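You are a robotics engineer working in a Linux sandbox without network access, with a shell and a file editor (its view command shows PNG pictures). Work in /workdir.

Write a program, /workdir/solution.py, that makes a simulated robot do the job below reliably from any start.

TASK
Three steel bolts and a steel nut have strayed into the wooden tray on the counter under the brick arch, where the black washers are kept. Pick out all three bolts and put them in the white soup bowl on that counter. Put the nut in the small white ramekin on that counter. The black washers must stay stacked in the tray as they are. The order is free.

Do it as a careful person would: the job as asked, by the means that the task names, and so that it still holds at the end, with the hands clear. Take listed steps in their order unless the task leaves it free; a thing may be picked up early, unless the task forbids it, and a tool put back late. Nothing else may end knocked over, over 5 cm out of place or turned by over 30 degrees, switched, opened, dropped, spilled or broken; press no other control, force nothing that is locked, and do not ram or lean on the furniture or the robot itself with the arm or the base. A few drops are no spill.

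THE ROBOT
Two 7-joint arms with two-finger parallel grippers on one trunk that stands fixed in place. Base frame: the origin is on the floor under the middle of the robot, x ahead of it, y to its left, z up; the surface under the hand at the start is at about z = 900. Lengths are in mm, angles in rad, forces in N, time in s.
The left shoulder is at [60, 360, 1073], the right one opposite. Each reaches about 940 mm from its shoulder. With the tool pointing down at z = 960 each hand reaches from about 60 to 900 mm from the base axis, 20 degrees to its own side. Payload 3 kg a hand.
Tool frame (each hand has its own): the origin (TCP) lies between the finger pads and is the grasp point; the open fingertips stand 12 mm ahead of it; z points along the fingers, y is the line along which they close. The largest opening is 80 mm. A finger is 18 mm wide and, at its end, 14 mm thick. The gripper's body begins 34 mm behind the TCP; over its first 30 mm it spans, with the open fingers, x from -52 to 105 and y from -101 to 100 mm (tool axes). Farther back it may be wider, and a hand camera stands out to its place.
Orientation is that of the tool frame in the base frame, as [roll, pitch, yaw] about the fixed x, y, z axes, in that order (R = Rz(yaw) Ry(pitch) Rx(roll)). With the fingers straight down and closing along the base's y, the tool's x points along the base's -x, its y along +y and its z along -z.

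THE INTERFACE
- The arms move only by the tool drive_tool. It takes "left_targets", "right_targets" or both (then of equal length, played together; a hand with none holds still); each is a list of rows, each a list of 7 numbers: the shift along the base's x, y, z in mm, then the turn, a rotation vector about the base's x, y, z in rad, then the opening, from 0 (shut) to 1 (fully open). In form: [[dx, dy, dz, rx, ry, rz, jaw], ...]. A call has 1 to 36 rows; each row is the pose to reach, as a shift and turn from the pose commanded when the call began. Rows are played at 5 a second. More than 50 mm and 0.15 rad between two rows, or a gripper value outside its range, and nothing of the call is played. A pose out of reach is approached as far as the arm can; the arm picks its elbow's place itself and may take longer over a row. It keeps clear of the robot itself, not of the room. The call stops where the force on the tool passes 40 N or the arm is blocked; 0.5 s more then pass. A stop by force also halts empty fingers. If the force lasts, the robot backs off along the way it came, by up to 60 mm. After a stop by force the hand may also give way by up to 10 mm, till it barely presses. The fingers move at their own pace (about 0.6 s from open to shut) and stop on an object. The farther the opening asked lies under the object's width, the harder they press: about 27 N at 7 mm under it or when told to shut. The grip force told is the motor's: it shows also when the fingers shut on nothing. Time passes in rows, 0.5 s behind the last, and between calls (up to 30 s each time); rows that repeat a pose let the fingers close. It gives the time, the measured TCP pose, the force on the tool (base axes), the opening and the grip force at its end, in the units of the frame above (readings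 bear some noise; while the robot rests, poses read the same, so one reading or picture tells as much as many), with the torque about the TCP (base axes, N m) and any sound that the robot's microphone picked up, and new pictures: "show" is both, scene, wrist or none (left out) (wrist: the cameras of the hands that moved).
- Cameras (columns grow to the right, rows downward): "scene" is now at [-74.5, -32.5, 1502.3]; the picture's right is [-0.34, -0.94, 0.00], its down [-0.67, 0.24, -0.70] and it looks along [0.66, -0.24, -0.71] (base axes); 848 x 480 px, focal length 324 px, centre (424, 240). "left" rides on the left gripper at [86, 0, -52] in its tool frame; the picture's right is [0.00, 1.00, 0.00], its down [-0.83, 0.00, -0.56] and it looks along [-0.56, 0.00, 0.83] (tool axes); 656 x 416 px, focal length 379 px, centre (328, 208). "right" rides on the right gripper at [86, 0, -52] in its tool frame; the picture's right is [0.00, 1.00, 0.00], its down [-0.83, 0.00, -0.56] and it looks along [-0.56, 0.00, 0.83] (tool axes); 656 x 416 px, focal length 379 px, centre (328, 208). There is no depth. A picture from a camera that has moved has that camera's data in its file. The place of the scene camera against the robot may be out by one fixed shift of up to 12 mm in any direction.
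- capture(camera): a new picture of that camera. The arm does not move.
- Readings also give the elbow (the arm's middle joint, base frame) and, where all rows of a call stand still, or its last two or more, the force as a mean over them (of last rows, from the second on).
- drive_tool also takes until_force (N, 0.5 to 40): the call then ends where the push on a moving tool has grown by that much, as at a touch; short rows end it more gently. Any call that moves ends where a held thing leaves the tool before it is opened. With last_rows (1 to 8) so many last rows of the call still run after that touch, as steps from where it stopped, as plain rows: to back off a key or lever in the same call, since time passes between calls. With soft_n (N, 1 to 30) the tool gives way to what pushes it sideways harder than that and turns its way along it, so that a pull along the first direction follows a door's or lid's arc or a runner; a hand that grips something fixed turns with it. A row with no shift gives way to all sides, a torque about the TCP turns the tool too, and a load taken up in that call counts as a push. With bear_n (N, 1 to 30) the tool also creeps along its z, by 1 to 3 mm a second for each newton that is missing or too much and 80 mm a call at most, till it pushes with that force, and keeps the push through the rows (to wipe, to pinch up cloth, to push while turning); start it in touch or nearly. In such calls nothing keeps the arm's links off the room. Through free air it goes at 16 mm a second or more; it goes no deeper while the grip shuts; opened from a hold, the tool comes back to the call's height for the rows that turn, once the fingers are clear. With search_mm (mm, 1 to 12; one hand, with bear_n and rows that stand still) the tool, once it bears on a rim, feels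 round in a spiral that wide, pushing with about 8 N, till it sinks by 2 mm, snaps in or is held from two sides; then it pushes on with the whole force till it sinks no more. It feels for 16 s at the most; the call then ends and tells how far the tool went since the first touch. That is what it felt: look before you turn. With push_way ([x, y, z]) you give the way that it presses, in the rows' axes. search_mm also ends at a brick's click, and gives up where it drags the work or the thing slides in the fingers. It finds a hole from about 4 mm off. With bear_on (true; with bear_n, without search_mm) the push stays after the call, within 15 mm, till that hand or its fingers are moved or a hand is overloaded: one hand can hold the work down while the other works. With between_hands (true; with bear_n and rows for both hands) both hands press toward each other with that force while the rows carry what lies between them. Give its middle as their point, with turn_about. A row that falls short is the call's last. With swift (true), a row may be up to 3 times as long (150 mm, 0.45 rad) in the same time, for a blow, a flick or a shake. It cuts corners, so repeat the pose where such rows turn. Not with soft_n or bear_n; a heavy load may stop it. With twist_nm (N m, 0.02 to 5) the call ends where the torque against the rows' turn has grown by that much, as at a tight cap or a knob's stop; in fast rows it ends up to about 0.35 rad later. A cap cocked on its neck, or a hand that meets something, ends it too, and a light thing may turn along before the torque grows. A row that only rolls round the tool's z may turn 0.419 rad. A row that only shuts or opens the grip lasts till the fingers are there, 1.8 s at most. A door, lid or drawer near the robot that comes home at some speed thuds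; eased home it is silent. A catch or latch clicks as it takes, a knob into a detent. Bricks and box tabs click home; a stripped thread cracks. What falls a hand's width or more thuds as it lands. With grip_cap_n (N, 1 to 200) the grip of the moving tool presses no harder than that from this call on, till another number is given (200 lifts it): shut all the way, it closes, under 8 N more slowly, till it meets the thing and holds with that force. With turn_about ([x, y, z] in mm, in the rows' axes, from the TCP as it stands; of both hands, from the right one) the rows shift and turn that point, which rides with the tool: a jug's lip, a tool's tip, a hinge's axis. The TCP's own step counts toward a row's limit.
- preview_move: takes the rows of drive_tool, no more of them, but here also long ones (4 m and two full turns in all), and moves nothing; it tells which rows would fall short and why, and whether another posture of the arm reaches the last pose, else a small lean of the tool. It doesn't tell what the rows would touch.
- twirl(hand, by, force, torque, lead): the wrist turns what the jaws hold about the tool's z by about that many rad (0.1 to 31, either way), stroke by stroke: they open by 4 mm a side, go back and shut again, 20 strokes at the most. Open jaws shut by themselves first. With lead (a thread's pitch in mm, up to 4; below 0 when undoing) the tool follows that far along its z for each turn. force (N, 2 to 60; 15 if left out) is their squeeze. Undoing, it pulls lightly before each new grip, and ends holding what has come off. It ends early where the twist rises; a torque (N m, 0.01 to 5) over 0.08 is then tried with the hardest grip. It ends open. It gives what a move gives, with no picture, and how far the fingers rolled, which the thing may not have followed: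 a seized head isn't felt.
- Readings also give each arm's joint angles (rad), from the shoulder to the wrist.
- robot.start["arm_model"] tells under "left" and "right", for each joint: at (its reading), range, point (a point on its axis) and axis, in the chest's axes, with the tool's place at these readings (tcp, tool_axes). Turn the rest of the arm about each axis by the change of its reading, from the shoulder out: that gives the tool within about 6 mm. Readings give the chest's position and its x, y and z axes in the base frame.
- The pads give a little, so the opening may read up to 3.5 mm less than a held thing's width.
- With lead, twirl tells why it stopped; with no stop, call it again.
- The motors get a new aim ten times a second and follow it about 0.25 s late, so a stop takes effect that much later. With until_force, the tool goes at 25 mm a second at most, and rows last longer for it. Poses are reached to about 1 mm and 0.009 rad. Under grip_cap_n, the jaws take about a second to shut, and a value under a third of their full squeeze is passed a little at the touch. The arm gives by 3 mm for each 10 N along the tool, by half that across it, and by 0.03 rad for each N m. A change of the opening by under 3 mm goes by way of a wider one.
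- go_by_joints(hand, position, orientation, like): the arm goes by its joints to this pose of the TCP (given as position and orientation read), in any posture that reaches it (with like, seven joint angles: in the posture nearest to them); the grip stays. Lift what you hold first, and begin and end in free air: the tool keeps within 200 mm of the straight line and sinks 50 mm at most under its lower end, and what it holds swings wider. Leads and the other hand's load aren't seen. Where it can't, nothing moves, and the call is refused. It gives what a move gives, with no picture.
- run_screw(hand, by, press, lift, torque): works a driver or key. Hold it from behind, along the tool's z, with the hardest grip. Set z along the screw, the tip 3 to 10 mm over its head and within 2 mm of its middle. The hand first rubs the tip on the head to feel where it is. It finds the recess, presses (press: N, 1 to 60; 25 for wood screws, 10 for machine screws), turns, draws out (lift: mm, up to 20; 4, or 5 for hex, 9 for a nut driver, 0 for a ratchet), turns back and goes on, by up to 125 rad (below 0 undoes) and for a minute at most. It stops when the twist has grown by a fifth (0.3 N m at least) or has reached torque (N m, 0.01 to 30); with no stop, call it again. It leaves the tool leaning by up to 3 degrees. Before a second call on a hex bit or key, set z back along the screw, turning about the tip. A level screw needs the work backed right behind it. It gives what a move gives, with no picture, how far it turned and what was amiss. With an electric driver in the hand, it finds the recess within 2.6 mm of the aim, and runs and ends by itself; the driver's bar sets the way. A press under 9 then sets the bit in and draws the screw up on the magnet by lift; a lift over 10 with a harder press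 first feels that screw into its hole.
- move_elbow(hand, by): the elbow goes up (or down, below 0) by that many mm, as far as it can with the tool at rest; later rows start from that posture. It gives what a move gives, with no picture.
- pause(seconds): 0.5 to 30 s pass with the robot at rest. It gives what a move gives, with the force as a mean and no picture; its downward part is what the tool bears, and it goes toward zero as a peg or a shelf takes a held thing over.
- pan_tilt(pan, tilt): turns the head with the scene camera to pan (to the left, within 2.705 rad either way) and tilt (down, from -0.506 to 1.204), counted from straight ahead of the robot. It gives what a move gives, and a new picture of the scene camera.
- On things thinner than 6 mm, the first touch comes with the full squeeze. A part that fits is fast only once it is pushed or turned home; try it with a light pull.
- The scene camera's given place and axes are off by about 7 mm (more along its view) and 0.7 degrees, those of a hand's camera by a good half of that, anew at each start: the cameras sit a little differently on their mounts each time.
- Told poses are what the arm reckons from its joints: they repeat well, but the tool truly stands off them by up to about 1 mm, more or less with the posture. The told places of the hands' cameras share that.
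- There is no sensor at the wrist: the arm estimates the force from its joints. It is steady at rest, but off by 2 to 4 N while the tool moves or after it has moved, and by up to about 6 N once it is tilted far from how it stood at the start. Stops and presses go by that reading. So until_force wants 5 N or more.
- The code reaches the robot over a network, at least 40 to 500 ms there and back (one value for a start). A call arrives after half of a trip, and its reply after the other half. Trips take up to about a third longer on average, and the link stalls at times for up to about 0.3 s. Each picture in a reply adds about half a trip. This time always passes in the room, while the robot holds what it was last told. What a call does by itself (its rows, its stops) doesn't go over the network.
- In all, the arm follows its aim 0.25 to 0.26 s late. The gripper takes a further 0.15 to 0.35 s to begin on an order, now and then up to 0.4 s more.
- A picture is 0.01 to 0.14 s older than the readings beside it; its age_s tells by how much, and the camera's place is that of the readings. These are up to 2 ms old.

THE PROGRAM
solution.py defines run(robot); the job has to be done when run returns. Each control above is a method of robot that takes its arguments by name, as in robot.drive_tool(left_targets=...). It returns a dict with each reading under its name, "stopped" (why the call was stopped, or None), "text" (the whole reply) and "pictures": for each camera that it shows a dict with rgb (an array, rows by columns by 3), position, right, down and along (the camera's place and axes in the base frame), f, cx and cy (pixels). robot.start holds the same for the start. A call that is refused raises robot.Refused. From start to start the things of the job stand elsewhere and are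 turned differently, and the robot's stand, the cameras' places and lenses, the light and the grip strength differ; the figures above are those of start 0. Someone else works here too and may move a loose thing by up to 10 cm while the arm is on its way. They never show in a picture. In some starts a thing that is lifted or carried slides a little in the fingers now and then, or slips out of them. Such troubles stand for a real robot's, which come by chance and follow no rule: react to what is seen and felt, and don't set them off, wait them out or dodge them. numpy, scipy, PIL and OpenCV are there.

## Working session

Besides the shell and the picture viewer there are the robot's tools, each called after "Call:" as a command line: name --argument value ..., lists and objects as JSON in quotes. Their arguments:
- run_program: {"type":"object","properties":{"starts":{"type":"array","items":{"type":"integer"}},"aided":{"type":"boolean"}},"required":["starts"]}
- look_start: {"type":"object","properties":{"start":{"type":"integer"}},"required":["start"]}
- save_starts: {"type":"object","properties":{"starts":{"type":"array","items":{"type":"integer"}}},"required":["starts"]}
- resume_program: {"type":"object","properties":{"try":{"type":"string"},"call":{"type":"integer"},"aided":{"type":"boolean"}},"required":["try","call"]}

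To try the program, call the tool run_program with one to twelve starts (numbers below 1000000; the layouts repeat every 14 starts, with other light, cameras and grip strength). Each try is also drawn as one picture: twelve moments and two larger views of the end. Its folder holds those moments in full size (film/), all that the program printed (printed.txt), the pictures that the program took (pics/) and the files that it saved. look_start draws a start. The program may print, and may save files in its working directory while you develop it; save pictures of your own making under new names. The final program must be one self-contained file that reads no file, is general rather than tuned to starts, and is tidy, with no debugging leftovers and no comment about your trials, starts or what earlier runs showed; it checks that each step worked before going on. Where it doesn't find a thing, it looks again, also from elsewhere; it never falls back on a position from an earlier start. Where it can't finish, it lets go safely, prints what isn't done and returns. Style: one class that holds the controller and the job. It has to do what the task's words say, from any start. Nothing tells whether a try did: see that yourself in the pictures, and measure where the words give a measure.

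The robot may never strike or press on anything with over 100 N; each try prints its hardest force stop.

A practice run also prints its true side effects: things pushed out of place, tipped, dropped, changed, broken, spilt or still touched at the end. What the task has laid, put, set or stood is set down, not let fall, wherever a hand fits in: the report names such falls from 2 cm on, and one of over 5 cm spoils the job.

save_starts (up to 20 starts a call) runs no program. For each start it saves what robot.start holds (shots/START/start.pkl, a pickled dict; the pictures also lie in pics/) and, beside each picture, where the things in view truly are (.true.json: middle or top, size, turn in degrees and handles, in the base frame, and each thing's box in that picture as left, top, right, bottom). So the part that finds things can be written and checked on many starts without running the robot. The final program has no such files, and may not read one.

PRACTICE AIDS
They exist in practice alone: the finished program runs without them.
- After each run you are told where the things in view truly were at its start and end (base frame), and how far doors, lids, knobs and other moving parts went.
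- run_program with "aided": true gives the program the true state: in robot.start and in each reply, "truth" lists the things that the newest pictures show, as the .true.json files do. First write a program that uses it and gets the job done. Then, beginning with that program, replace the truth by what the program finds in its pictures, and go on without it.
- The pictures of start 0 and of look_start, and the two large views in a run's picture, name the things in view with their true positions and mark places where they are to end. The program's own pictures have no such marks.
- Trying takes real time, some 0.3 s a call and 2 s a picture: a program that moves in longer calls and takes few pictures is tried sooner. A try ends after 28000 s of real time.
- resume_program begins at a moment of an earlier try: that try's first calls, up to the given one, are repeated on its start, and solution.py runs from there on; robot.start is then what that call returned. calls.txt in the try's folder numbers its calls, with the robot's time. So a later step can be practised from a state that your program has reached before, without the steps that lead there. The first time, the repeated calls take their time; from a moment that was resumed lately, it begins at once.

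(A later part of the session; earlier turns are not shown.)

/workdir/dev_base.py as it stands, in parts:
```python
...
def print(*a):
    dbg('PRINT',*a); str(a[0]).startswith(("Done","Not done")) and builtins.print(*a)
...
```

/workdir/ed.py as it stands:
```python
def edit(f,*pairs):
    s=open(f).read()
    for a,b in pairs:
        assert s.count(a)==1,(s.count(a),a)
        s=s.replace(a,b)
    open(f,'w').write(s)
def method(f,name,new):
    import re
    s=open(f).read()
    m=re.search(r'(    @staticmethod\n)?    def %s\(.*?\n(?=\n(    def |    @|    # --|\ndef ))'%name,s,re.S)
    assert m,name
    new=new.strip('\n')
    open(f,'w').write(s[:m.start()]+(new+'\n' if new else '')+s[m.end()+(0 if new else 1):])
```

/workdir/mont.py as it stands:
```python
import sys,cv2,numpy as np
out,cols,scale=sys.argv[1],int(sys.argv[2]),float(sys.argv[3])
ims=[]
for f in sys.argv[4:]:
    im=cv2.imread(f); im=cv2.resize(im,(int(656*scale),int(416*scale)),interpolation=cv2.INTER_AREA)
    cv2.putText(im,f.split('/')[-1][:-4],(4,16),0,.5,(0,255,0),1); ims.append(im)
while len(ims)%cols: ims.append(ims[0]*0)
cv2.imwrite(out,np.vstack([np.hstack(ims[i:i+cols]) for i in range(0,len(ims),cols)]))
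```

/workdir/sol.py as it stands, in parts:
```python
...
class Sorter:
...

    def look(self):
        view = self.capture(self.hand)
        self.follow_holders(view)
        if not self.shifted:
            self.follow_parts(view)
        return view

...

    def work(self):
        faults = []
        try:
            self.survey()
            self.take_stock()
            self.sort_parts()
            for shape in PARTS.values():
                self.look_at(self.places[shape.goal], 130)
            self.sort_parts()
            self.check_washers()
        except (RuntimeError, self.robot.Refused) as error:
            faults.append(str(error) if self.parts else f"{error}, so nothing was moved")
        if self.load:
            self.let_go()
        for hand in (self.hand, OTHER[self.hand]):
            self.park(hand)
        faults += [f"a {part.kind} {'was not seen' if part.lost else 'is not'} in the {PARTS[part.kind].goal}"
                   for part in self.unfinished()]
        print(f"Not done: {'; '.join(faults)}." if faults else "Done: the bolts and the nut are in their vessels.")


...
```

View /workdir/dbg/m.png

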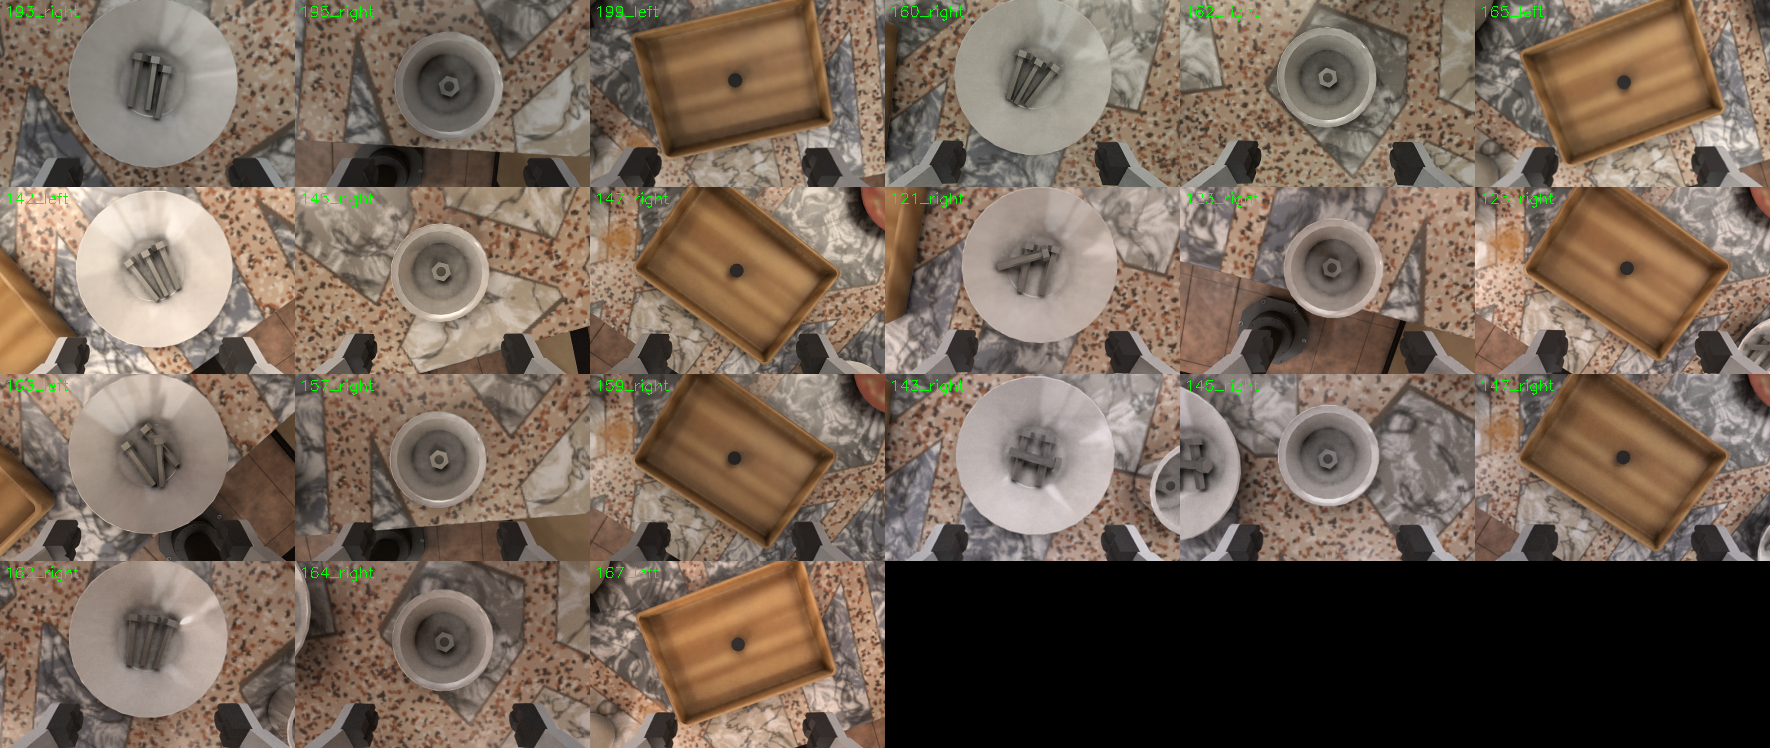

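View /workdir/runs/018_start111/film.png

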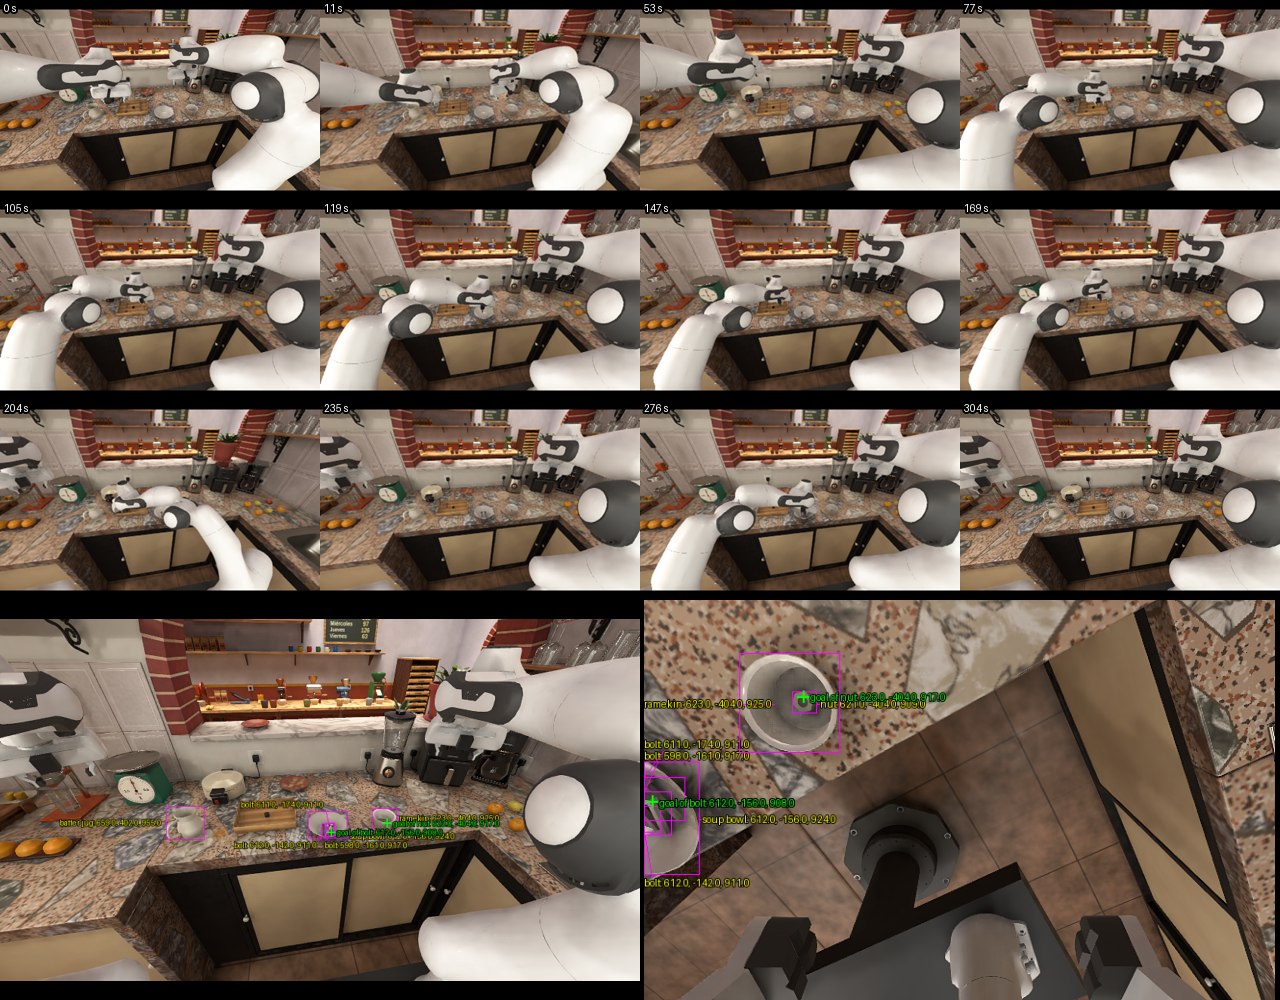

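```bash
cd /workdir && cp sol.py sol_v4.py && cat > e4.py <<'E'
from ed import *
edit('sol.py',
('except (RuntimeError, self.robot.Refused) as error:','except (RuntimeError, ValueError, IndexError, cv2.error, self.robot.Refused) as error:'),
('''    def work(self):
''','''    def work(self):
        """Does the job, looks it over once more, clears the hands away and says how it stands."""
'''),
('''    def look(self):
''','''    def look(self):
        """Takes a picture with the hand in use and brings what is known up to date."""
'''),
)
E
python3 e4.py && cp sol.py solution.py && python3 - <<'E'
import ast,re,collections
s=open('solution.py').read(); t=ast.parse(s)
words=collections.Counter(re.findall(r'\w+',s))
names=[n.name for n in ast.walk(t) if isinstance(n,ast.FunctionDef)]
names+=[x.id for n in t.body if isinstance(n,ast.Assign) for tg in n.targets for x in ast.walk(tg) if isinstance(x,ast.Name)]
names+=[a.asname or a.name for n in t.body if isinstance(n,(ast.Import,ast.ImportFrom)) for a in n.names]
print('unused:',[n for n in names if words[n]<2])
for f in ast.walk(t):
    if isinstance(f,ast.FunctionDef):
        st={x.id for x in ast.walk(f) if isinstance(x,ast.Name) and isinstance(x.ctx,ast.Store)}|{a.arg for a in f.args.args}
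        ld={x.id for x in ast.walk(f) if isinstance(x,ast.Name) and isinstance(x.ctx,ast.Load)}
        if st-ld-{'_'}: print(f.name,st-ld-{'_'})
print(max(map(len,s.split('\n'))),len(s.split('\n')),re.findall(r'truth|open\(|pickle|debug|TODO|trial',s))
E
```

```text
unused: ['run', '__init__']
120 1162 []
```

Call:
run_program --starts '[2001,2002,2003,2004,2005,2006,2007,2008,2009,2010,2011,2012]'

```text
start 2001: the program ran to its end; ended at 253 s after 105 calls; force stops 0; side effects: none; picture: runs/019_start2001/film.png
truly, at the start (base frame, mm): bolt middle [782.0, 155.0, 912.0], turned 180.0 degrees; soup bowl middle [612.0, -156.0, 924.0], turned -12.0 degrees; bolt middle [702.0, 35.0, 912.0], turned 180.0 degrees; bolt middle [782.0, 35.0, 912.0], turned 180.0 degrees; nut middle [702.0, 155.0, 911.0], turned 180.0 degrees; ramekin middle [623.0, -404.0, 925.0], turned 130.0 degrees; tap washer middle [742.0, 95.0, 909.0], turned 180.0 degrees; tap washer middle [742.0, 95.0, 915.0], turned 180.0 degrees; tap washer middle [742.0, 95.0, 921.0], turned 180.0 degrees; batter jug middle [659.0, 402.0, 955.0], turned 150.0 degrees; fruit tray middle [742.0, 95.0, 917.0], turned 180.0 degrees; wafer iron switch middle [860.0, 332.0, 927.0], turned to -11.0 degrees (shut -11.0, open 11.0)
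truly, at the end (base frame, mm): bolt middle [605.0, -149.0, 919.0], turned -162.0 degrees; soup bowl middle [612.0, -156.0, 924.0], turned -12.0 degrees; bolt middle [611.0, -161.0, 911.0], turned 146.0 degrees; bolt middle [617.0, -146.0, 911.0], turned 153.0 degrees; nut middle [623.0, -405.0, 909.0], turned 160.0 degrees; ramekin middle [623.0, -404.0, 925.0], turned 130.0 degrees; tap washer middle [742.0, 94.0, 921.0], turned 180.0 degrees; batter jug middle [659.0, 402.0, 955.0], turned 150.0 degrees
truly, parts that move: wafer iron switch turns from -11 (shut) to 11 (open) degrees: -11 at the start, -11 to -11 on the way, -11 at the end; wafer iron lid turns from 0 (shut) to 92 (open) degrees: -0 at the start, -0 to -0 on the way, -0 at the end; blender dial turns from 0 (shut) to 100 (open) degrees: 0 at the start, 0 to 0 on the way, 0 at the end; air fryer heat knob turns from 0 (shut) to 150 (open) degrees: 0 at the start, 0 to 0 on the way, 0 at the end
The bolt cannot be reached as planned; starting over.
Done: the bolts and the nut are in their vessels.

start 2002: the program ran to its end; ended at 334 s after 115 calls; force stops 0; side effects: none; picture: runs/019_start2002/film.png
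truly, at the start (base frame, mm): bolt middle [782.0, 155.0, 912.0], turned 180.0 degrees; soup bowl middle [782.0, -218.0, 924.0], turned 160.0 degrees; bolt middle [702.0, 35.0, 912.0], turned 180.0 degrees; bolt middle [782.0, 35.0, 912.0], turned 180.0 degrees; nut middle [702.0, 155.0, 911.0], turned -180.0 degrees; ramekin middle [786.0, -386.0, 925.0], turned 95.0 degrees; tap washer middle [742.0, 95.0, 909.0], turned -180.0 degrees; tap washer middle [742.0, 95.0, 915.0], turned 180.0 degrees; tap washer middle [742.0, 95.0, 921.0], turned 180.0 degrees; batter jug middle [659.0, 402.0, 955.0], turned 150.0 degrees; fruit tray middle [742.0, 95.0, 917.0], turned -180.0 degrees; wafer iron switch middle [860.0, 332.0, 927.0], turned to -11.0 degrees (shut -11.0, open 11.0)
truly, at the end (base frame, mm): bolt middle [779.0, -217.0, 920.0], turned 92.0 degrees; soup bowl middle [782.0, -218.0, 924.0], turned 160.0 degrees; bolt middle [782.0, -200.0, 911.0], turned 177.0 degrees; bolt middle [782.0, -229.0, 911.0], turned 180.0 degrees; nut middle [787.0, -385.0, 909.0], turned 157.0 degrees; ramekin middle [786.0, -386.0, 925.0], turned 95.0 degrees; tap washer middle [742.0, 95.0, 909.0], turned -180.0 degrees; tap washer middle [742.0, 95.0, 915.0], turned -180.0 degrees; tap washer middle [742.0, 95.0, 921.0], turned -180.0 degrees; batter jug middle [659.0, 402.0, 955.0], turned 150.0 degrees
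truly, parts that move: wafer iron switch turns from -11 (shut) to 11 (open) degrees: -11 at the start, -11 to -11 on the way, -11 at the end; wafer iron lid turns from 0 (shut) to 92 (open) degrees: -0 at the start, -0 to -0 on the way, -0 at the end; blender dial turns from 0 (shut) to 100 (open) degrees: 0 at the start, 0 to 0 on the way, 0 at the end; air fryer heat knob turns from 0 (shut) to 150 (open) degrees: 0 at the start, 0 to 0 on the way, 0 at the end
The bolt cannot be reached as planned; starting over.
Looking for a bolt.
There is no room to grip the bolt; drawing it into the open.
Looking for a bolt.
Done: the bolts and the nut are in their vessels.

start 2003: the program ran to its end; ended at 393 s after 173 calls; force stops 0; side effects: tap washer was pushed out of place; picture: runs/019_start2003/film.png
truly, at the start (base frame, mm): bolt middle [832.0, 155.0, 912.0], turned 180.0 degrees; soup bowl middle [878.0, -280.0, 924.0], turned 24.0 degrees; bolt middle [752.0, 35.0, 912.0], turned 180.0 degrees; bolt middle [832.0, 35.0, 912.0], turned 180.0 degrees; nut middle [752.0, 155.0, 911.0], turned 180.0 degrees; ramekin middle [807.0, -481.0, 925.0], turned 60.0 degrees; tap washer middle [792.0, 95.0, 909.0], turned 180.0 degrees; tap washer middle [792.0, 95.0, 915.0], turned 180.0 degrees; tap washer middle [792.0, 95.0, 921.0], turned 180.0 degrees; batter jug middle [709.0, 402.0, 955.0], turned 150.0 degrees; fruit tray middle [792.0, 95.0, 917.0], turned 180.0 degrees; wafer iron switch middle [910.0, 332.0, 927.0], turned to -11.0 degrees (shut -11.0, open 11.0)
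truly, at the end (base frame, mm): bolt middle [871.0, -290.0, 911.0], turned -171.0 degrees; soup bowl middle [878.0, -280.0, 924.0], turned 24.0 degrees; bolt middle [872.0, -300.0, 916.0], turned -17.0 degrees; bolt middle [881.0, -264.0, 911.0], turned 177.0 degrees; ramekin middle [807.0, -481.0, 925.0], turned 60.0 degrees; tap washer middle [806.0, 39.0, 909.0], turned 175.0 degrees; tap washer middle [806.0, 43.0, 915.0], turned 176.0 degrees; tap washer middle [793.0, 81.0, 909.0], turned -154.0 degrees; batter jug middle [709.0, 402.0, 955.0], turned 150.0 degrees
truly, parts that move: wafer iron switch turns from -11 (shut) to 11 (open) degrees: -11 at the start, -11 to -11 on the way, -11 at the end; wafer iron lid turns from 0 (shut) to 92 (open) degrees: -0 at the start, -0 to -0 on the way, -0 at the end; blender dial turns from 0 (shut) to 100 (open) degrees: 0 at the start, 0 to 0 on the way, 0 at the end; air fryer heat knob turns from 0 (shut) to 150 (open) degrees: 0 at the start, 0 to 0 on the way, 0 at the end; air fryer basket slides from 0 (shut) to 160 (open) mm: 0 at the start, 0 to 0 on the way, 0 at the end; air fryer timer turns from 0 (shut) to 240 (open) degrees: 0 at the start, 0 to 0 on the way, 0 at the end
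The fingers did not get the bolt, or not it alone; looking again.
Looking for a bolt.
There is no room to grip the bolt; drawing it into the open.
Looking for a bolt.
The bolt slipped out of the fingers.
The bolt slipped out of the fingers.
The bolt slipped out of the fingers.
Not done: the washers were not seen to stand as they did.

start 2004: the program ran to its end; ended at 261 s after 120 calls; force stops 0; side effects: none; picture: runs/019_start2004/film.png
truly, at the start (base frame, mm): bolt middle [782.0, 255.0, 912.0], turned 180.0 degrees; soup bowl middle [789.0, -87.0, 924.0], turned -104.0 degrees; bolt middle [702.0, 135.0, 912.0], turned 180.0 degrees; bolt middle [782.0, 135.0, 912.0], turned 180.0 degrees; nut middle [702.0, 255.0, 911.0], turned -180.0 degrees; ramekin middle [730.0, -296.0, 925.0], turned 92.0 degrees; tap washer middle [742.0, 195.0, 909.0], turned -180.0 degrees; tap washer middle [742.0, 195.0, 915.0], turned 180.0 degrees; tap washer middle [742.0, 195.0, 921.0], turned 180.0 degrees; batter jug middle [659.0, 502.0, 955.0], turned 150.0 degrees; fruit tray middle [742.0, 195.0, 917.0], turned -180.0 degrees; wafer iron switch middle [860.0, 432.0, 927.0], turned to -11.0 degrees (shut -11.0, open 11.0)
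truly, at the end (base frame, mm): bolt middle [780.0, -80.0, 913.0], turned 160.0 degrees; soup bowl middle [789.0, -87.0, 924.0], turned -104.0 degrees; bolt middle [779.0, -96.0, 911.0], turned 144.0 degrees; bolt middle [790.0, -69.0, 911.0], turned 172.0 degrees; nut middle [730.0, -296.0, 909.0], turned 168.0 degrees; ramekin middle [730.0, -296.0, 925.0], turned 91.0 degrees; tap washer middle [742.0, 195.0, 921.0], turned 180.0 degrees; batter jug middle [659.0, 502.0, 955.0], turned 150.0 degrees; air fryer heat knob middle [880.0, -712.0, 1135.0], turned to 0.0 degrees (shut 0.0, open 150.0); air fryer timer middle [851.0, -778.0, 1135.0], turned to 0.0 degrees (shut 0.0, open 240.0)
truly, parts that move: wafer iron switch turns from -11 (shut) to 11 (open) degrees: -11 at the start, -11 to -11 on the way, -11 at the end; wafer iron lid turns from 0 (shut) to 92 (open) degrees: -0 at the start, -0 to -0 on the way, -0 at the end; blender dial turns from 0 (shut) to 100 (open) degrees: 0 at the start, 0 to 0 on the way, 0 at the end; air fryer basket slides from 0 (shut) to 160 (open) mm: 0 at the start, 0 to 0 on the way, 0 at the end; air fryer heat knob turns from 0 (shut) to 150 (open) degrees: 0 at the start, 0 to 0 on the way, 0 at the end; air fryer timer turns from 0 (shut) to 240 (open) degrees: 0 at the start, 0 to 0 on the way, 0 at the end
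Done: the bolts and the nut are in their vessels.

start 2005: the program ran to its end; ended at 337 s after 143 calls; force stops 0; side effects: tap washer was pushed out of place; tap washer was pushed out of place; picture: runs/019_start2005/film.png
truly, at the start (base frame, mm): bolt middle [782.0, 205.0, 912.0], turned 180.0 degrees; soup bowl middle [645.0, -167.0, 924.0], turned -129.0 degrees; bolt middle [702.0, 85.0, 912.0], turned 180.0 degrees; bolt middle [782.0, 85.0, 912.0], turned 180.0 degrees; nut middle [702.0, 205.0, 911.0], turned -180.0 degrees; ramekin middle [641.0, -364.0, 925.0], turned 75.0 degrees; tap washer middle [742.0, 145.0, 909.0], turned -180.0 degrees; tap washer middle [742.0, 145.0, 915.0], turned 180.0 degrees; tap washer middle [742.0, 145.0, 921.0], turned 180.0 degrees; batter jug middle [659.0, 452.0, 955.0], turned 150.0 degrees; blender dial middle [920.0, -492.0, 987.0], turned to 0.0 degrees (shut 0.0, open 100.0)
truly, at the end (base frame, mm): bolt middle [632.0, -163.0, 920.0], turned 121.0 degrees; soup bowl middle [645.0, -167.0, 924.0], turned -129.0 degrees; bolt middle [644.0, -155.0, 911.0], turned 180.0 degrees; bolt middle [643.0, -184.0, 911.0], turned -180.0 degrees; nut middle [641.0, -365.0, 909.0], turned 158.0 degrees; ramekin middle [641.0, -364.0, 925.0], turned 75.0 degrees; tap washer middle [713.0, 128.0, 909.0], turned -170.0 degrees; tap washer middle [695.0, 110.0, 909.0], turned -139.0 degrees; tap washer middle [717.0, 105.0, 909.0], turned -174.0 degrees; batter jug middle [659.0, 452.0, 955.0], turned 150.0 degrees; air fryer heat knob middle [880.0, -762.0, 1135.0], turned to 0.0 degrees (shut 0.0, open 150.0)
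truly, parts that move: blender dial turns from 0 (shut) to 100 (open) degrees: 0 at the start, 0 to 0 on the way, 0 at the end; wafer iron switch turns from -11 (shut) to 11 (open) degrees: -11 at the start, -11 to -11 on the way, -11 at the end; wafer iron lid turns from 0 (shut) to 92 (open) degrees: -0 at the start, -0 to -0 on the way, -0 at the end; air fryer heat knob turns from 0 (shut) to 150 (open) degrees: 0 at the start, 0 to 0 on the way, 0 at the end; air fryer timer turns from 0 (shut) to 240 (open) degrees: 0 at the start, 0 to 0 on the way, 0 at the end
The bolt cannot be reached as planned; starting over.
The bolt slipped out of the fingers.
The fingers did not get the bolt, or not it alone; looking again.
Looking for a bolt.
Not done: the washers were not seen to stand as they did.

start 2006: the program ran to its end; ended at 274 s after 119 calls; force stops 0; side effects: none; picture: runs/019_start2006/film.png
truly, at the start (base frame, mm): bolt middle [832.0, 155.0, 912.0], turned 180.0 degrees; soup bowl middle [642.0, -182.0, 924.0], turned -89.0 degrees; bolt middle [752.0, 35.0, 912.0], turned 180.0 degrees; bolt middle [832.0, 35.0, 912.0], turned 180.0 degrees; nut middle [752.0, 155.0, 911.0], turned 180.0 degrees; ramekin middle [847.0, -207.0, 925.0], turned 12.0 degrees; tap washer middle [792.0, 95.0, 909.0], turned 180.0 degrees; tap washer middle [792.0, 95.0, 915.0], turned 180.0 degrees; tap washer middle [792.0, 95.0, 921.0], turned 180.0 degrees; batter jug middle [709.0, 402.0, 955.0], turned 150.0 degrees; fruit tray middle [792.0, 95.0, 917.0], turned 180.0 degrees
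truly, at the end (base frame, mm): bolt middle [644.0, -186.0, 914.0], turned -174.0 degrees; soup bowl middle [642.0, -182.0, 924.0], turned -89.0 degrees; bolt middle [634.0, -174.0, 911.0], turned -159.0 degrees; bolt middle [642.0, -199.0, 911.0], turned 175.0 degrees; ramekin middle [847.0, -207.0, 925.0], turned 12.0 degrees; tap washer middle [792.0, 95.0, 921.0], turned 180.0 degrees; batter jug middle [709.0, 402.0, 955.0], turned 150.0 degrees
truly, parts that move: wafer iron switch turns from -11 (shut) to 11 (open) degrees: -11 at the start, -11 to -11 on the way, -11 at the end; wafer iron lid turns from 0 (shut) to 92 (open) degrees: -0 at the start, -0 to -0 on the way, -0 at the end; blender dial turns from 0 (shut) to 100 (open) degrees: 0 at the start, 0 to 0 on the way, 0 at the end; air fryer heat knob turns from 0 (shut) to 150 (open) degrees: 0 at the start, 0 to 0 on the way, 0 at the end
Done: the bolts and the nut are in their vessels.

start 2007: the program ran to its end; ended at 258 s after 104 calls; force stops 0; side effects: none; picture: runs/019_start2007/film.png
truly, at the start (base frame, mm): bolt middle [732.0, 155.0, 912.0], turned 180.0 degrees; soup bowl middle [566.0, -395.0, 924.0], turned 110.0 degrees; bolt middle [652.0, 35.0, 912.0], turned 180.0 degrees; bolt middle [732.0, 35.0, 912.0], turned 180.0 degrees; nut middle [652.0, 155.0, 911.0], turned 180.0 degrees; ramekin middle [802.0, -291.0, 925.0], turned -122.0 degrees; tap washer middle [692.0, 95.0, 909.0], turned 180.0 degrees; tap washer middle [692.0, 95.0, 915.0], turned 180.0 degrees; tap washer middle [692.0, 95.0, 921.0], turned 180.0 degrees; fruit tray middle [692.0, 95.0, 917.0], turned 180.0 degrees; batter jug middle [609.0, 402.0, 955.0], turned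 150.0 degrees; wafer iron switch middle [810.0, 332.0, 927.0], turned to -11.0 degrees (shut -11.0, open 11.0); blender dial middle [870.0, -543.0, 987.0], turned to 0.0 degrees (shut 0.0, open 100.0)
truly, at the end (base frame, mm): bolt middle [560.0, -400.0, 920.0], turned 112.0 degrees; soup bowl middle [566.0, -395.0, 924.0], turned 110.0 degrees; bolt middle [565.0, -382.0, 911.0], turned 180.0 degrees; bolt middle [564.0, -412.0, 911.0], turned 180.0 degrees; nut middle [802.0, -286.0, 909.0], turned 167.0 degrees; ramekin middle [802.0, -291.0, 925.0], turned -122.0 degrees; tap washer middle [692.0, 95.0, 921.0], turned 180.0 degrees; batter jug middle [609.0, 402.0, 955.0], turned 150.0 degrees; air fryer heat knob middle [830.0, -813.0, 1135.0], turned to 0.0 degrees (shut 0.0, open 150.0); blender lid middle [950.0, -585.0, 1267.0], turned -118.0 degrees; blender dial middle [870.0, -543.0, 987.0], turned to 0.0 degrees (shut 0.0, open 100.0)
truly, parts that move: wafer iron switch turns from -11 (shut) to 11 (open) degrees: -11 at the start, -11 to -11 on the way, -11 at the end; blender dial turns from 0 (shut) to 100 (open) degrees: 0 at the start, 0 to 0 on the way, 0 at the end; wafer iron lid turns from 0 (shut) to 92 (open) degrees: -0 at the start, -0 to -0 on the way, -0 at the end; air fryer heat knob turns from 0 (shut) to 150 (open) degrees: 0 at the start, 0 to 0 on the way, 0 at the end
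The nut cannot be reached as planned; starting over.
Done: the bolts and the nut are in their vessels.

start 2008: the program ran to its end; ended at 466 s after 185 calls; force stops 0; side effects: none; picture: runs/019_start2008/film.png
truly, at the start (base frame, mm): bolt middle [782.0, 205.0, 912.0], turned 180.0 degrees; soup bowl middle [835.0, -199.0, 924.0], turned 89.0 degrees; bolt middle [702.0, 85.0, 912.0], turned 180.0 degrees; bolt middle [782.0, 85.0, 912.0], turned 180.0 degrees; nut middle [702.0, 205.0, 911.0], turned 180.0 degrees; ramekin middle [780.0, -382.0, 925.0], turned 88.0 degrees; tap washer middle [742.0, 145.0, 909.0], turned 180.0 degrees; tap washer middle [742.0, 145.0, 915.0], turned 180.0 degrees; tap washer middle [742.0, 145.0, 921.0], turned 180.0 degrees; batter jug middle [659.0, 452.0, 955.0], turned 150.0 degrees; fruit tray middle [742.0, 145.0, 917.0], turned 180.0 degrees; wafer iron switch middle [860.0, 382.0, 927.0], turned to -11.0 degrees (shut -11.0, open 11.0)
truly, at the end (base frame, mm): bolt middle [827.0, -193.0, 921.0], turned -180.0 degrees; soup bowl middle [835.0, -199.0, 924.0], turned 89.0 degrees; bolt middle [848.0, -190.0, 911.0], turned 125.0 degrees; bolt middle [824.0, -196.0, 911.0], turned 94.0 degrees; nut middle [778.0, -384.0, 909.0], turned 158.0 degrees; ramekin middle [780.0, -382.0, 925.0], turned 88.0 degrees; tap washer middle [742.0, 145.0, 921.0], turned 180.0 degrees; batter jug middle [659.0, 452.0, 955.0], turned 150.0 degrees; air fryer heat knob middle [880.0, -763.0, 1135.0], turned to 0.0 degrees (shut 0.0, open 150.0)
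truly, parts that move: wafer iron switch turns from -11 (shut) to 11 (open) degrees: -11 at the start, -11 to -11 on the way, -11 at the end; wafer iron lid turns from 0 (shut) to 92 (open) degrees: -0 at the start, -0 to -0 on the way, -0 at the end; blender dial turns from 0 (shut) to 100 (open) degrees: 0 at the start, 0 to 0 on the way, 0 at the end; air fryer heat knob turns from 0 (shut) to 150 (open) degrees: 0 at the start, 0 to 0 on the way, 0 at the end; air fryer timer turns from 0 (shut) to 240 (open) degrees: 0 at the start, 0 to 0 on the way, 0 at the end
The bolt slipped out of the fingers.
The bolt slipped out of the fingers.
The bolt cannot be reached as planned; starting over.
Looking for a bolt.
The nut slipped out of the fingers.
The nut slipped out of the fingers.
Done: the bolts and the nut are in their vessels.

start 2009: the program ran to its end; ended at 282 s after 103 calls; force stops 0; side effects: none; picture: runs/019_start2009/film.png
truly, at the start (base frame, mm): bolt middle [732.0, 155.0, 912.0], turned 180.0 degrees; soup bowl middle [705.0, -191.0, 924.0], turned 73.0 degrees; bolt middle [652.0, 35.0, 912.0], turned 180.0 degrees; bolt middle [732.0, 35.0, 912.0], turned 180.0 degrees; nut middle [652.0, 155.0, 911.0], turned 180.0 degrees; ramekin middle [695.0, -399.0, 925.0], turned 17.0 degrees; tap washer middle [692.0, 95.0, 909.0], turned 180.0 degrees; tap washer middle [692.0, 95.0, 915.0], turned 180.0 degrees; tap washer middle [692.0, 95.0, 921.0], turned 180.0 degrees; batter jug middle [609.0, 402.0, 955.0], turned 150.0 degrees; fruit tray middle [692.0, 95.0, 917.0], turned 180.0 degrees; wafer iron switch middle [810.0, 332.0, 927.0], turned to -11.0 degrees (shut -11.0, open 11.0); wafer iron lid middle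 [936.0, 320.0, 977.0], turned to -0.0 degrees (shut 0.0, open 92.0); wafer iron middle [940.0, 320.0, 930.0], turned -90.0 degrees
truly, at the end (base frame, mm): bolt middle [704.0, -191.0, 911.0], turned 178.0 degrees; soup bowl middle [705.0, -191.0, 924.0], turned 73.0 degrees; bolt middle [707.0, -209.0, 911.0], turned 179.0 degrees; bolt middle [705.0, -173.0, 911.0], turned -177.0 degrees; nut middle [695.0, -399.0, 909.0], turned 159.0 degrees; ramekin middle [695.0, -399.0, 925.0], turned 17.0 degrees; tap washer middle [692.0, 95.0, 921.0], turned 180.0 degrees; batter jug middle [609.0, 402.0, 955.0], turned 150.0 degrees; air fryer heat knob middle [830.0, -813.0, 1135.0], turned to 0.0 degrees (shut 0.0, open 150.0); blender lid middle [950.0, -585.0, 1267.0], turned -118.0 degrees; blender dial middle [870.0, -543.0, 987.0], turned to 0.0 degrees (shut 0.0, open 100.0)
truly, parts that move: wafer iron switch turns from -11 (shut) to 11 (open) degrees: -11 at the start, -11 to -11 on the way, -11 at the end; wafer iron lid turns from 0 (shut) to 92 (open) degrees: -0 at the start, -0 to -0 on the way, -0 at the end; scale pan slides from 0 (shut) to 20 (open) mm: 0 at the start, 0 to 0 on the way, 0 at the end; scale needle turns from 0 (shut) to 365 (open) degrees: 0 at the start, 0 to 0 on the way, 0 at the end; blender dial turns from 0 (shut) to 100 (open) degrees: 0 at the start, 0 to 0 on the way, 0 at the end; air fryer heat knob turns from 0 (shut) to 150 (open) degrees: 0 at the start, 0 to 0 on the way, 0 at the end
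Done: the bolts and the nut are in their vessels.

start 2010: the program ran to its end; ended at 232 s after 98 calls; force stops 0; side effects: none; picture: runs/019_start2010/film.png
truly, at the start (base frame, mm): bolt middle [732.0, 205.0, 912.0], turned 180.0 degrees; soup bowl middle [657.0, -87.0, 924.0], turned -4.0 degrees; bolt middle [652.0, 85.0, 912.0], turned 180.0 degrees; bolt middle [732.0, 85.0, 912.0], turned 180.0 degrees; nut middle [652.0, 205.0, 911.0], turned 180.0 degrees; ramekin middle [601.0, -291.0, 925.0], turned -64.0 degrees; tap washer middle [692.0, 145.0, 909.0], turned 180.0 degrees; tap washer middle [692.0, 145.0, 915.0], turned 180.0 degrees; tap washer middle [692.0, 145.0, 921.0], turned 180.0 degrees; fruit tray middle [692.0, 145.0, 917.0], turned 180.0 degrees; batter jug middle [609.0, 452.0, 955.0], turned 150.0 degrees; wafer iron switch middle [810.0, 382.0, 927.0], turned to -11.0 degrees (shut -11.0, open 11.0); wafer iron lid middle [936.0, 370.0, 977.0], turned to -0.0 degrees (shut 0.0, open 92.0); wafer iron middle [940.0, 370.0, 930.0], turned -90.0 degrees
truly, at the end (base frame, mm): bolt middle [658.0, -84.0, 911.0], turned 178.0 degrees; soup bowl middle [657.0, -87.0, 924.0], turned -4.0 degrees; bolt middle [656.0, -102.0, 911.0], turned 175.0 degrees; bolt middle [656.0, -67.0, 911.0], turned 179.0 degrees; nut middle [605.0, -294.0, 909.0], turned 176.0 degrees; ramekin middle [600.0, -291.0, 925.0], turned -64.0 degrees; tap washer middle [692.0, 145.0, 921.0], turned 180.0 degrees; batter jug middle [609.0, 452.0, 955.0], turned 150.0 degrees; air fryer heat knob middle [830.0, -763.0, 1135.0], turned to 0.0 degrees (shut 0.0, open 150.0); air fryer timer middle [800.0, -829.0, 1135.0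], turned to 0.0 degrees (shut 0.0, open 240.0); blender lid middle [950.0, -535.0, 1267.0], turned -118.0 degrees; blender dial middle [870.0, -493.0, 987.0], turned to 0.0 degrees (shut 0.0, open 100.0)
truly, parts that move: wafer iron switch turns from -11 (shut) to 11 (open) degrees: -11 at the start, -11 to -11 on the way, -11 at the end; wafer iron lid turns from 0 (shut) to 92 (open) degrees: -0 at the start, -0 to -0 on the way, -0 at the end; blender dial turns from 0 (shut) to 100 (open) degrees: 0 at the start, 0 to 0 on the way, 0 at the end; air fryer heat knob turns from 0 (shut) to 150 (open) degrees: 0 at the start, 0 to 0 on the way, 0 at the end; air fryer timer turns from 0 (shut) to 240 (open) degrees: 0 at the start, 0 to 0 on the way, 0 at the end
Done: the bolts and the nut are in their vessels.

start 2011: the program did not end by itself; ended at 31 s after 20 calls; force stops 0; side effects: none; picture: runs/019_start2011/film.png
truly, at the start (base frame, mm): bolt middle [832.0, 255.0, 912.0], turned 180.0 degrees; soup bowl middle [917.0, -191.0, 924.0], turned 141.0 degrees; bolt middle [752.0, 135.0, 912.0], turned 180.0 degrees; bolt middle [832.0, 135.0, 912.0], turned 180.0 degrees; nut middle [752.0, 255.0, 911.0], turned 180.0 degrees; ramekin middle [661.0, -327.0, 925.0], turned -33.0 degrees; tap washer middle [792.0, 195.0, 909.0], turned 180.0 degrees; tap washer middle [792.0, 195.0, 915.0], turned 180.0 degrees; tap washer middle [792.0, 195.0, 921.0], turned 180.0 degrees; batter jug middle [709.0, 502.0, 955.0], turned 150.0 degrees; fruit tray middle [792.0, 195.0, 917.0], turned 180.0 degrees
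truly, at the end (base frame, mm): bolt middle [832.0, 255.0, 912.0], turned 180.0 degrees; soup bowl middle [917.0, -191.0, 924.0], turned 141.0 degrees; bolt middle [752.0, 135.0, 912.0], turned 180.0 degrees; bolt middle [832.0, 135.0, 912.0], turned 180.0 degrees; nut middle [752.0, 255.0, 911.0], turned 180.0 degrees; ramekin middle [661.0, -327.0, 925.0], turned -33.0 degrees; tap washer middle [792.0, 195.0, 921.0], turned 180.0 degrees; fruit tray middle [792.0, 195.0, 917.0], turned 180.0 degrees; blender lid middle [1050.0, -485.0, 1267.0], turned -118.0 degrees; air fryer heat knob middle [930.0, -713.0, 1135.0], turned to 0.0 degrees (shut 0.0, open 150.0); blender dial middle [970.0, -443.0, 987.0], turned to 0.0 degrees (shut 0.0, open 100.0); blender jug middle [1059.0, -507.0, 1160.0], turned -68.0 degrees; air fryer timer middle [900.0, -779.0, 1135.0], turned to 0.0 degrees (shut 0.0, open 240.0); batter jug middle [709.0, 502.0, 955.0], turned 150.0 degrees
truly, parts that move: wafer iron switch turns from -11 (shut) to 11 (open) degrees: -11 at the start, -11 to -11 on the way, -11 at the end; wafer iron lid turns from 0 (shut) to 92 (open) degrees: -0 at the start, -0 to -0 on the way, -0 at the end; blender dial turns from 0 (shut) to 100 (open) degrees: 0 at the start, 0 to 0 on the way, 0 at the end; air fryer heat knob turns from 0 (shut) to 150 (open) degrees: 0 at the start, 0 to 0 on the way, 0 at the end; air fryer timer turns from 0 (shut) to 240 (open) degrees: 0 at the start, 0 to 0 on the way, 0 at the end

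start 2012: the program ran to its end; ended at 325 s after 139 calls; force stops 0; side effects: none; picture: runs/019_start2012/film.png
truly, at the start (base frame, mm): bolt middle [832.0, 155.0, 912.0], turned 180.0 degrees; soup bowl middle [853.0, -208.0, 924.0], turned 98.0 degrees; bolt middle [752.0, 35.0, 912.0], turned 180.0 degrees; bolt middle [832.0, 35.0, 912.0], turned 180.0 degrees; nut middle [752.0, 155.0, 911.0], turned -180.0 degrees; ramekin middle [829.0, -484.0, 925.0], turned -138.0 degrees; tap washer middle [792.0, 95.0, 909.0], turned -180.0 degrees; tap washer middle [792.0, 95.0, 915.0], turned 180.0 degrees; tap washer middle [792.0, 95.0, 921.0], turned 180.0 degrees; batter jug middle [709.0, 402.0, 955.0], turned 150.0 degrees; fruit tray middle [792.0, 95.0, 917.0], turned -180.0 degrees
truly, at the end (base frame, mm): bolt middle [848.0, -205.0, 915.0], turned 158.0 degrees; soup bowl middle [853.0, -208.0, 924.0], turned 98.0 degrees; bolt middle [841.0, -221.0, 911.0], turned 137.0 degrees; bolt middle [853.0, -192.0, 911.0], turned 173.0 degrees; ramekin middle [829.0, -484.0, 925.0], turned -138.0 degrees; tap washer middle [792.0, 95.0, 921.0], turned -180.0 degrees; batter jug middle [709.0, 402.0, 955.0], turned 150.0 degrees
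truly, parts that move: wafer iron switch turns from -11 (shut) to 11 (open) degrees: -11 at the start, -11 to -11 on the way, -11 at the end; wafer iron lid turns from 0 (shut) to 92 (open) degrees: -0 at the start, -0 to -0 on the way, -0 at the end; blender dial turns from 0 (shut) to 100 (open) degrees: 0 at the start, 0 to 0 on the way, 0 at the end; air fryer heat knob turns from 0 (shut) to 150 (open) degrees: 0 at the start, 0 to 0 on the way, 0 at the end; air fryer basket slides from 0 (shut) to 160 (open) mm: 0 at the start, 0 to 0 on the way, 0 at the end; air fryer timer turns from 0 (shut) to 240 (open) degrees: 0 at the start, 0 to 0 on the way, 0 at the end
Done: the bolts and the nut are in their vessels.
```

```bash
cd /workdir; ls -la --time-style=full-iso runs/019_start2011 runs/019_start2011/pics | head -60; cat runs/019_start2011/printed.txt; tail -3 runs/019_start2011/calls.txt; ls -ld --time-style=full-iso runs/019*; cat runs/019_start2011/pics/002_left.json; free -m
```

```text
runs/019_start2011:
total 1648
drwxr-xr-x  4 agent agent    4096 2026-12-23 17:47:08.930647081 +0000 .
drwxr-xr-x 89 agent agent    4096 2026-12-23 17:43:44.682656254 +0000 ..
-rw-r--r--  1 agent agent     375 1970-01-01 00:00:00.000000000 +0000 calls.txt
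drwxr-xr-x  2 agent agent    4096 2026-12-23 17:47:08.734647090 +0000 film
-rw-r--r--  1 agent agent 1597581 1970-01-01 00:00:00.000000000 +0000 film.png
drwxr-xr-x  2 agent agent    4096 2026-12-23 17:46:56.534647638 +0000 pics
-rw-r--r--  1 agent agent       0 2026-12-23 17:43:45.078656236 +0000 printed.txt
-rw-r--r--  1 agent agent   65183 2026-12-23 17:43:44.691930408 +0000 solution.py

runs/019_start2011/pics:
total 5740
drwxr-xr-x 2 agent agent   4096 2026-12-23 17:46:56.534647638 +0000 .
drwxr-xr-x 4 agent agent   4096 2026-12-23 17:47:08.930647081 +0000 ..
-rw-r--r-- 1 agent agent    194 1970-01-01 00:00:00.000000000 +0000 000_left.json
-rw-r--r-- 1 agent agent 448587 1970-01-01 00:00:00.000000000 +0000 000_left.png
-rw-r--r-- 1 agent agent    195 1970-01-01 00:00:00.000000000 +0000 000_right.json
-rw-r--r-- 1 agent agent 469904 1970-01-01 00:00:00.000000000 +0000 000_right.png
-rw-r--r-- 1 agent agent    191 1970-01-01 00:00:00.000000000 +0000 000_scene.json
-rw-r--r-- 1 agent agent 691233 1970-01-01 00:00:00.000000000 +0000 000_scene.png
-rw-r--r-- 1 agent agent    197 1970-01-01 00:00:00.000000000 +0000 002_left.json
-rw-r--r-- 1 agent agent 393171 1970-01-01 00:00:00.000000000 +0000 002_left.png
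-rw-r--r-- 1 agent agent    197 1970-01-01 00:00:00.000000000 +0000 005_left.json
-rw-r--r-- 1 agent agent 394352 1970-01-01 00:00:00.000000000 +0000 005_left.png
-rw-r--r-- 1 agent agent    197 1970-01-01 00:00:00.000000000 +0000 007_left.json
-rw-r--r-- 1 agent agent 356711 1970-01-01 00:00:00.000000000 +0000 007_left.png
-rw-r--r-- 1 agent agent    197 1970-01-01 00:00:00.000000000 +0000 010_right.json
-rw-r--r-- 1 agent agent 439036 1970-01-01 00:00:00.000000000 +0000 010_right.png
-rw-r--r-- 1 agent agent    194 1970-01-01 00:00:00.000000000 +0000 012_right.json
-rw-r--r-- 1 agent agent 443951 1970-01-01 00:00:00.000000000 +0000 012_right.png
-rw-r--r-- 1 agent agent    196 1970-01-01 00:00:00.000000000 +0000 015_right.json
-rw-r--r-- 1 agent agent 408858 1970-01-01 00:00:00.000000000 +0000 015_right.png
-rw-r--r-- 1 agent agent    191 1970-01-01 00:00:00.000000000 +0000 017_right.json
-rw-r--r-- 1 agent agent 441068 1970-01-01 00:00:00.000000000 +0000 017_right.png
-rw-r--r-- 1 agent agent    198 1970-01-01 00:00:00.000000000 +0000 020_right.json
-rw-r--r-- 1 agent agent 468987 1970-01-01 00:00:00.000000000 +0000 020_right.png
-rw-r--r-- 1 agent agent    199 1970-01-01 00:00:00.000000000 +0000 022_left.json
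-rw-r--r-- 1 agent agent 418144 1970-01-01 00:00:00.000000000 +0000 022_left.png
-rw-r--r-- 1 agent agent    191 1970-01-01 00:00:00.000000000 +0000 025_left.json
-rw-r--r-- 1 agent agent 416392 1970-01-01 00:00:00.000000000 +0000 025_left.png
18 28.3 s capture
19 30.5 s drive_tool
20 30.6 s capture
drwxr-xr-x 4 agent agent 4096 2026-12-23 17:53:21.766630338 +0000 runs/019_start2001
drwxr-xr-x 4 agent agent 4096 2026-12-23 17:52:40.222632204 +0000 runs/019_start2002
drwxr-xr-x 4 agent agent 4096 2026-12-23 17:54:39.294626856 +0000 runs/019_start2003
drwxr-xr-x 4 agent agent 4096 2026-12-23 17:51:57.438634125 +0000 runs/019_start2004
drwxr-xr-x 4 agent agent 4096 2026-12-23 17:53:26.902630107 +0000 runs/019_start2005
drwxr-xr-x 4 agent agent 4096 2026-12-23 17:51:55.682634204 +0000 runs/019_start2006
drwxr-xr-x 4 agent agent 4096 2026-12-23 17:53:20.942630375 +0000 runs/019_start2007
drwxr-xr-x 4 agent agent 4096 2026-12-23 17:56:01.466623166 +0000 runs/019_start2008
drwxr-xr-x 4 agent agent 4096 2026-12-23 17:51:53.086634320 +0000 runs/019_start2009
drwxr-xr-x 4 agent agent 4096 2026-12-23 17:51:35.246635122 +0000 runs/019_start2010
drwxr-xr-x 4 agent agent 4096 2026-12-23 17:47:08.930647081 +0000 runs/019_start2011
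drwxr-xr-x 4 agent agent 4096 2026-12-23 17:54:45.162626593 +0000 runs/019_start2012
{"position": [525.0, 268.2, 1134.6], "right": [0.2365, 0.9716, 0.0014], "down": [0.8771, -0.2141, 0.4301], "along": [0.4181, -0.1005, -0.9028], "f": 379.0, "cx": 328.0, "cy": 208.0, "age_s": 0.033}               total        used        free      shared  buff/cache   available
Mem:            3984         339        3603          13         263        3645
Swap:              0           0           0
```

```bash
cd /workdir && python3 mont.py dbg/m.png 6 0.45 $(ls runs/019_start2003/pics/*.png | sed -n 14,43p)
```

```text
(no output)
```

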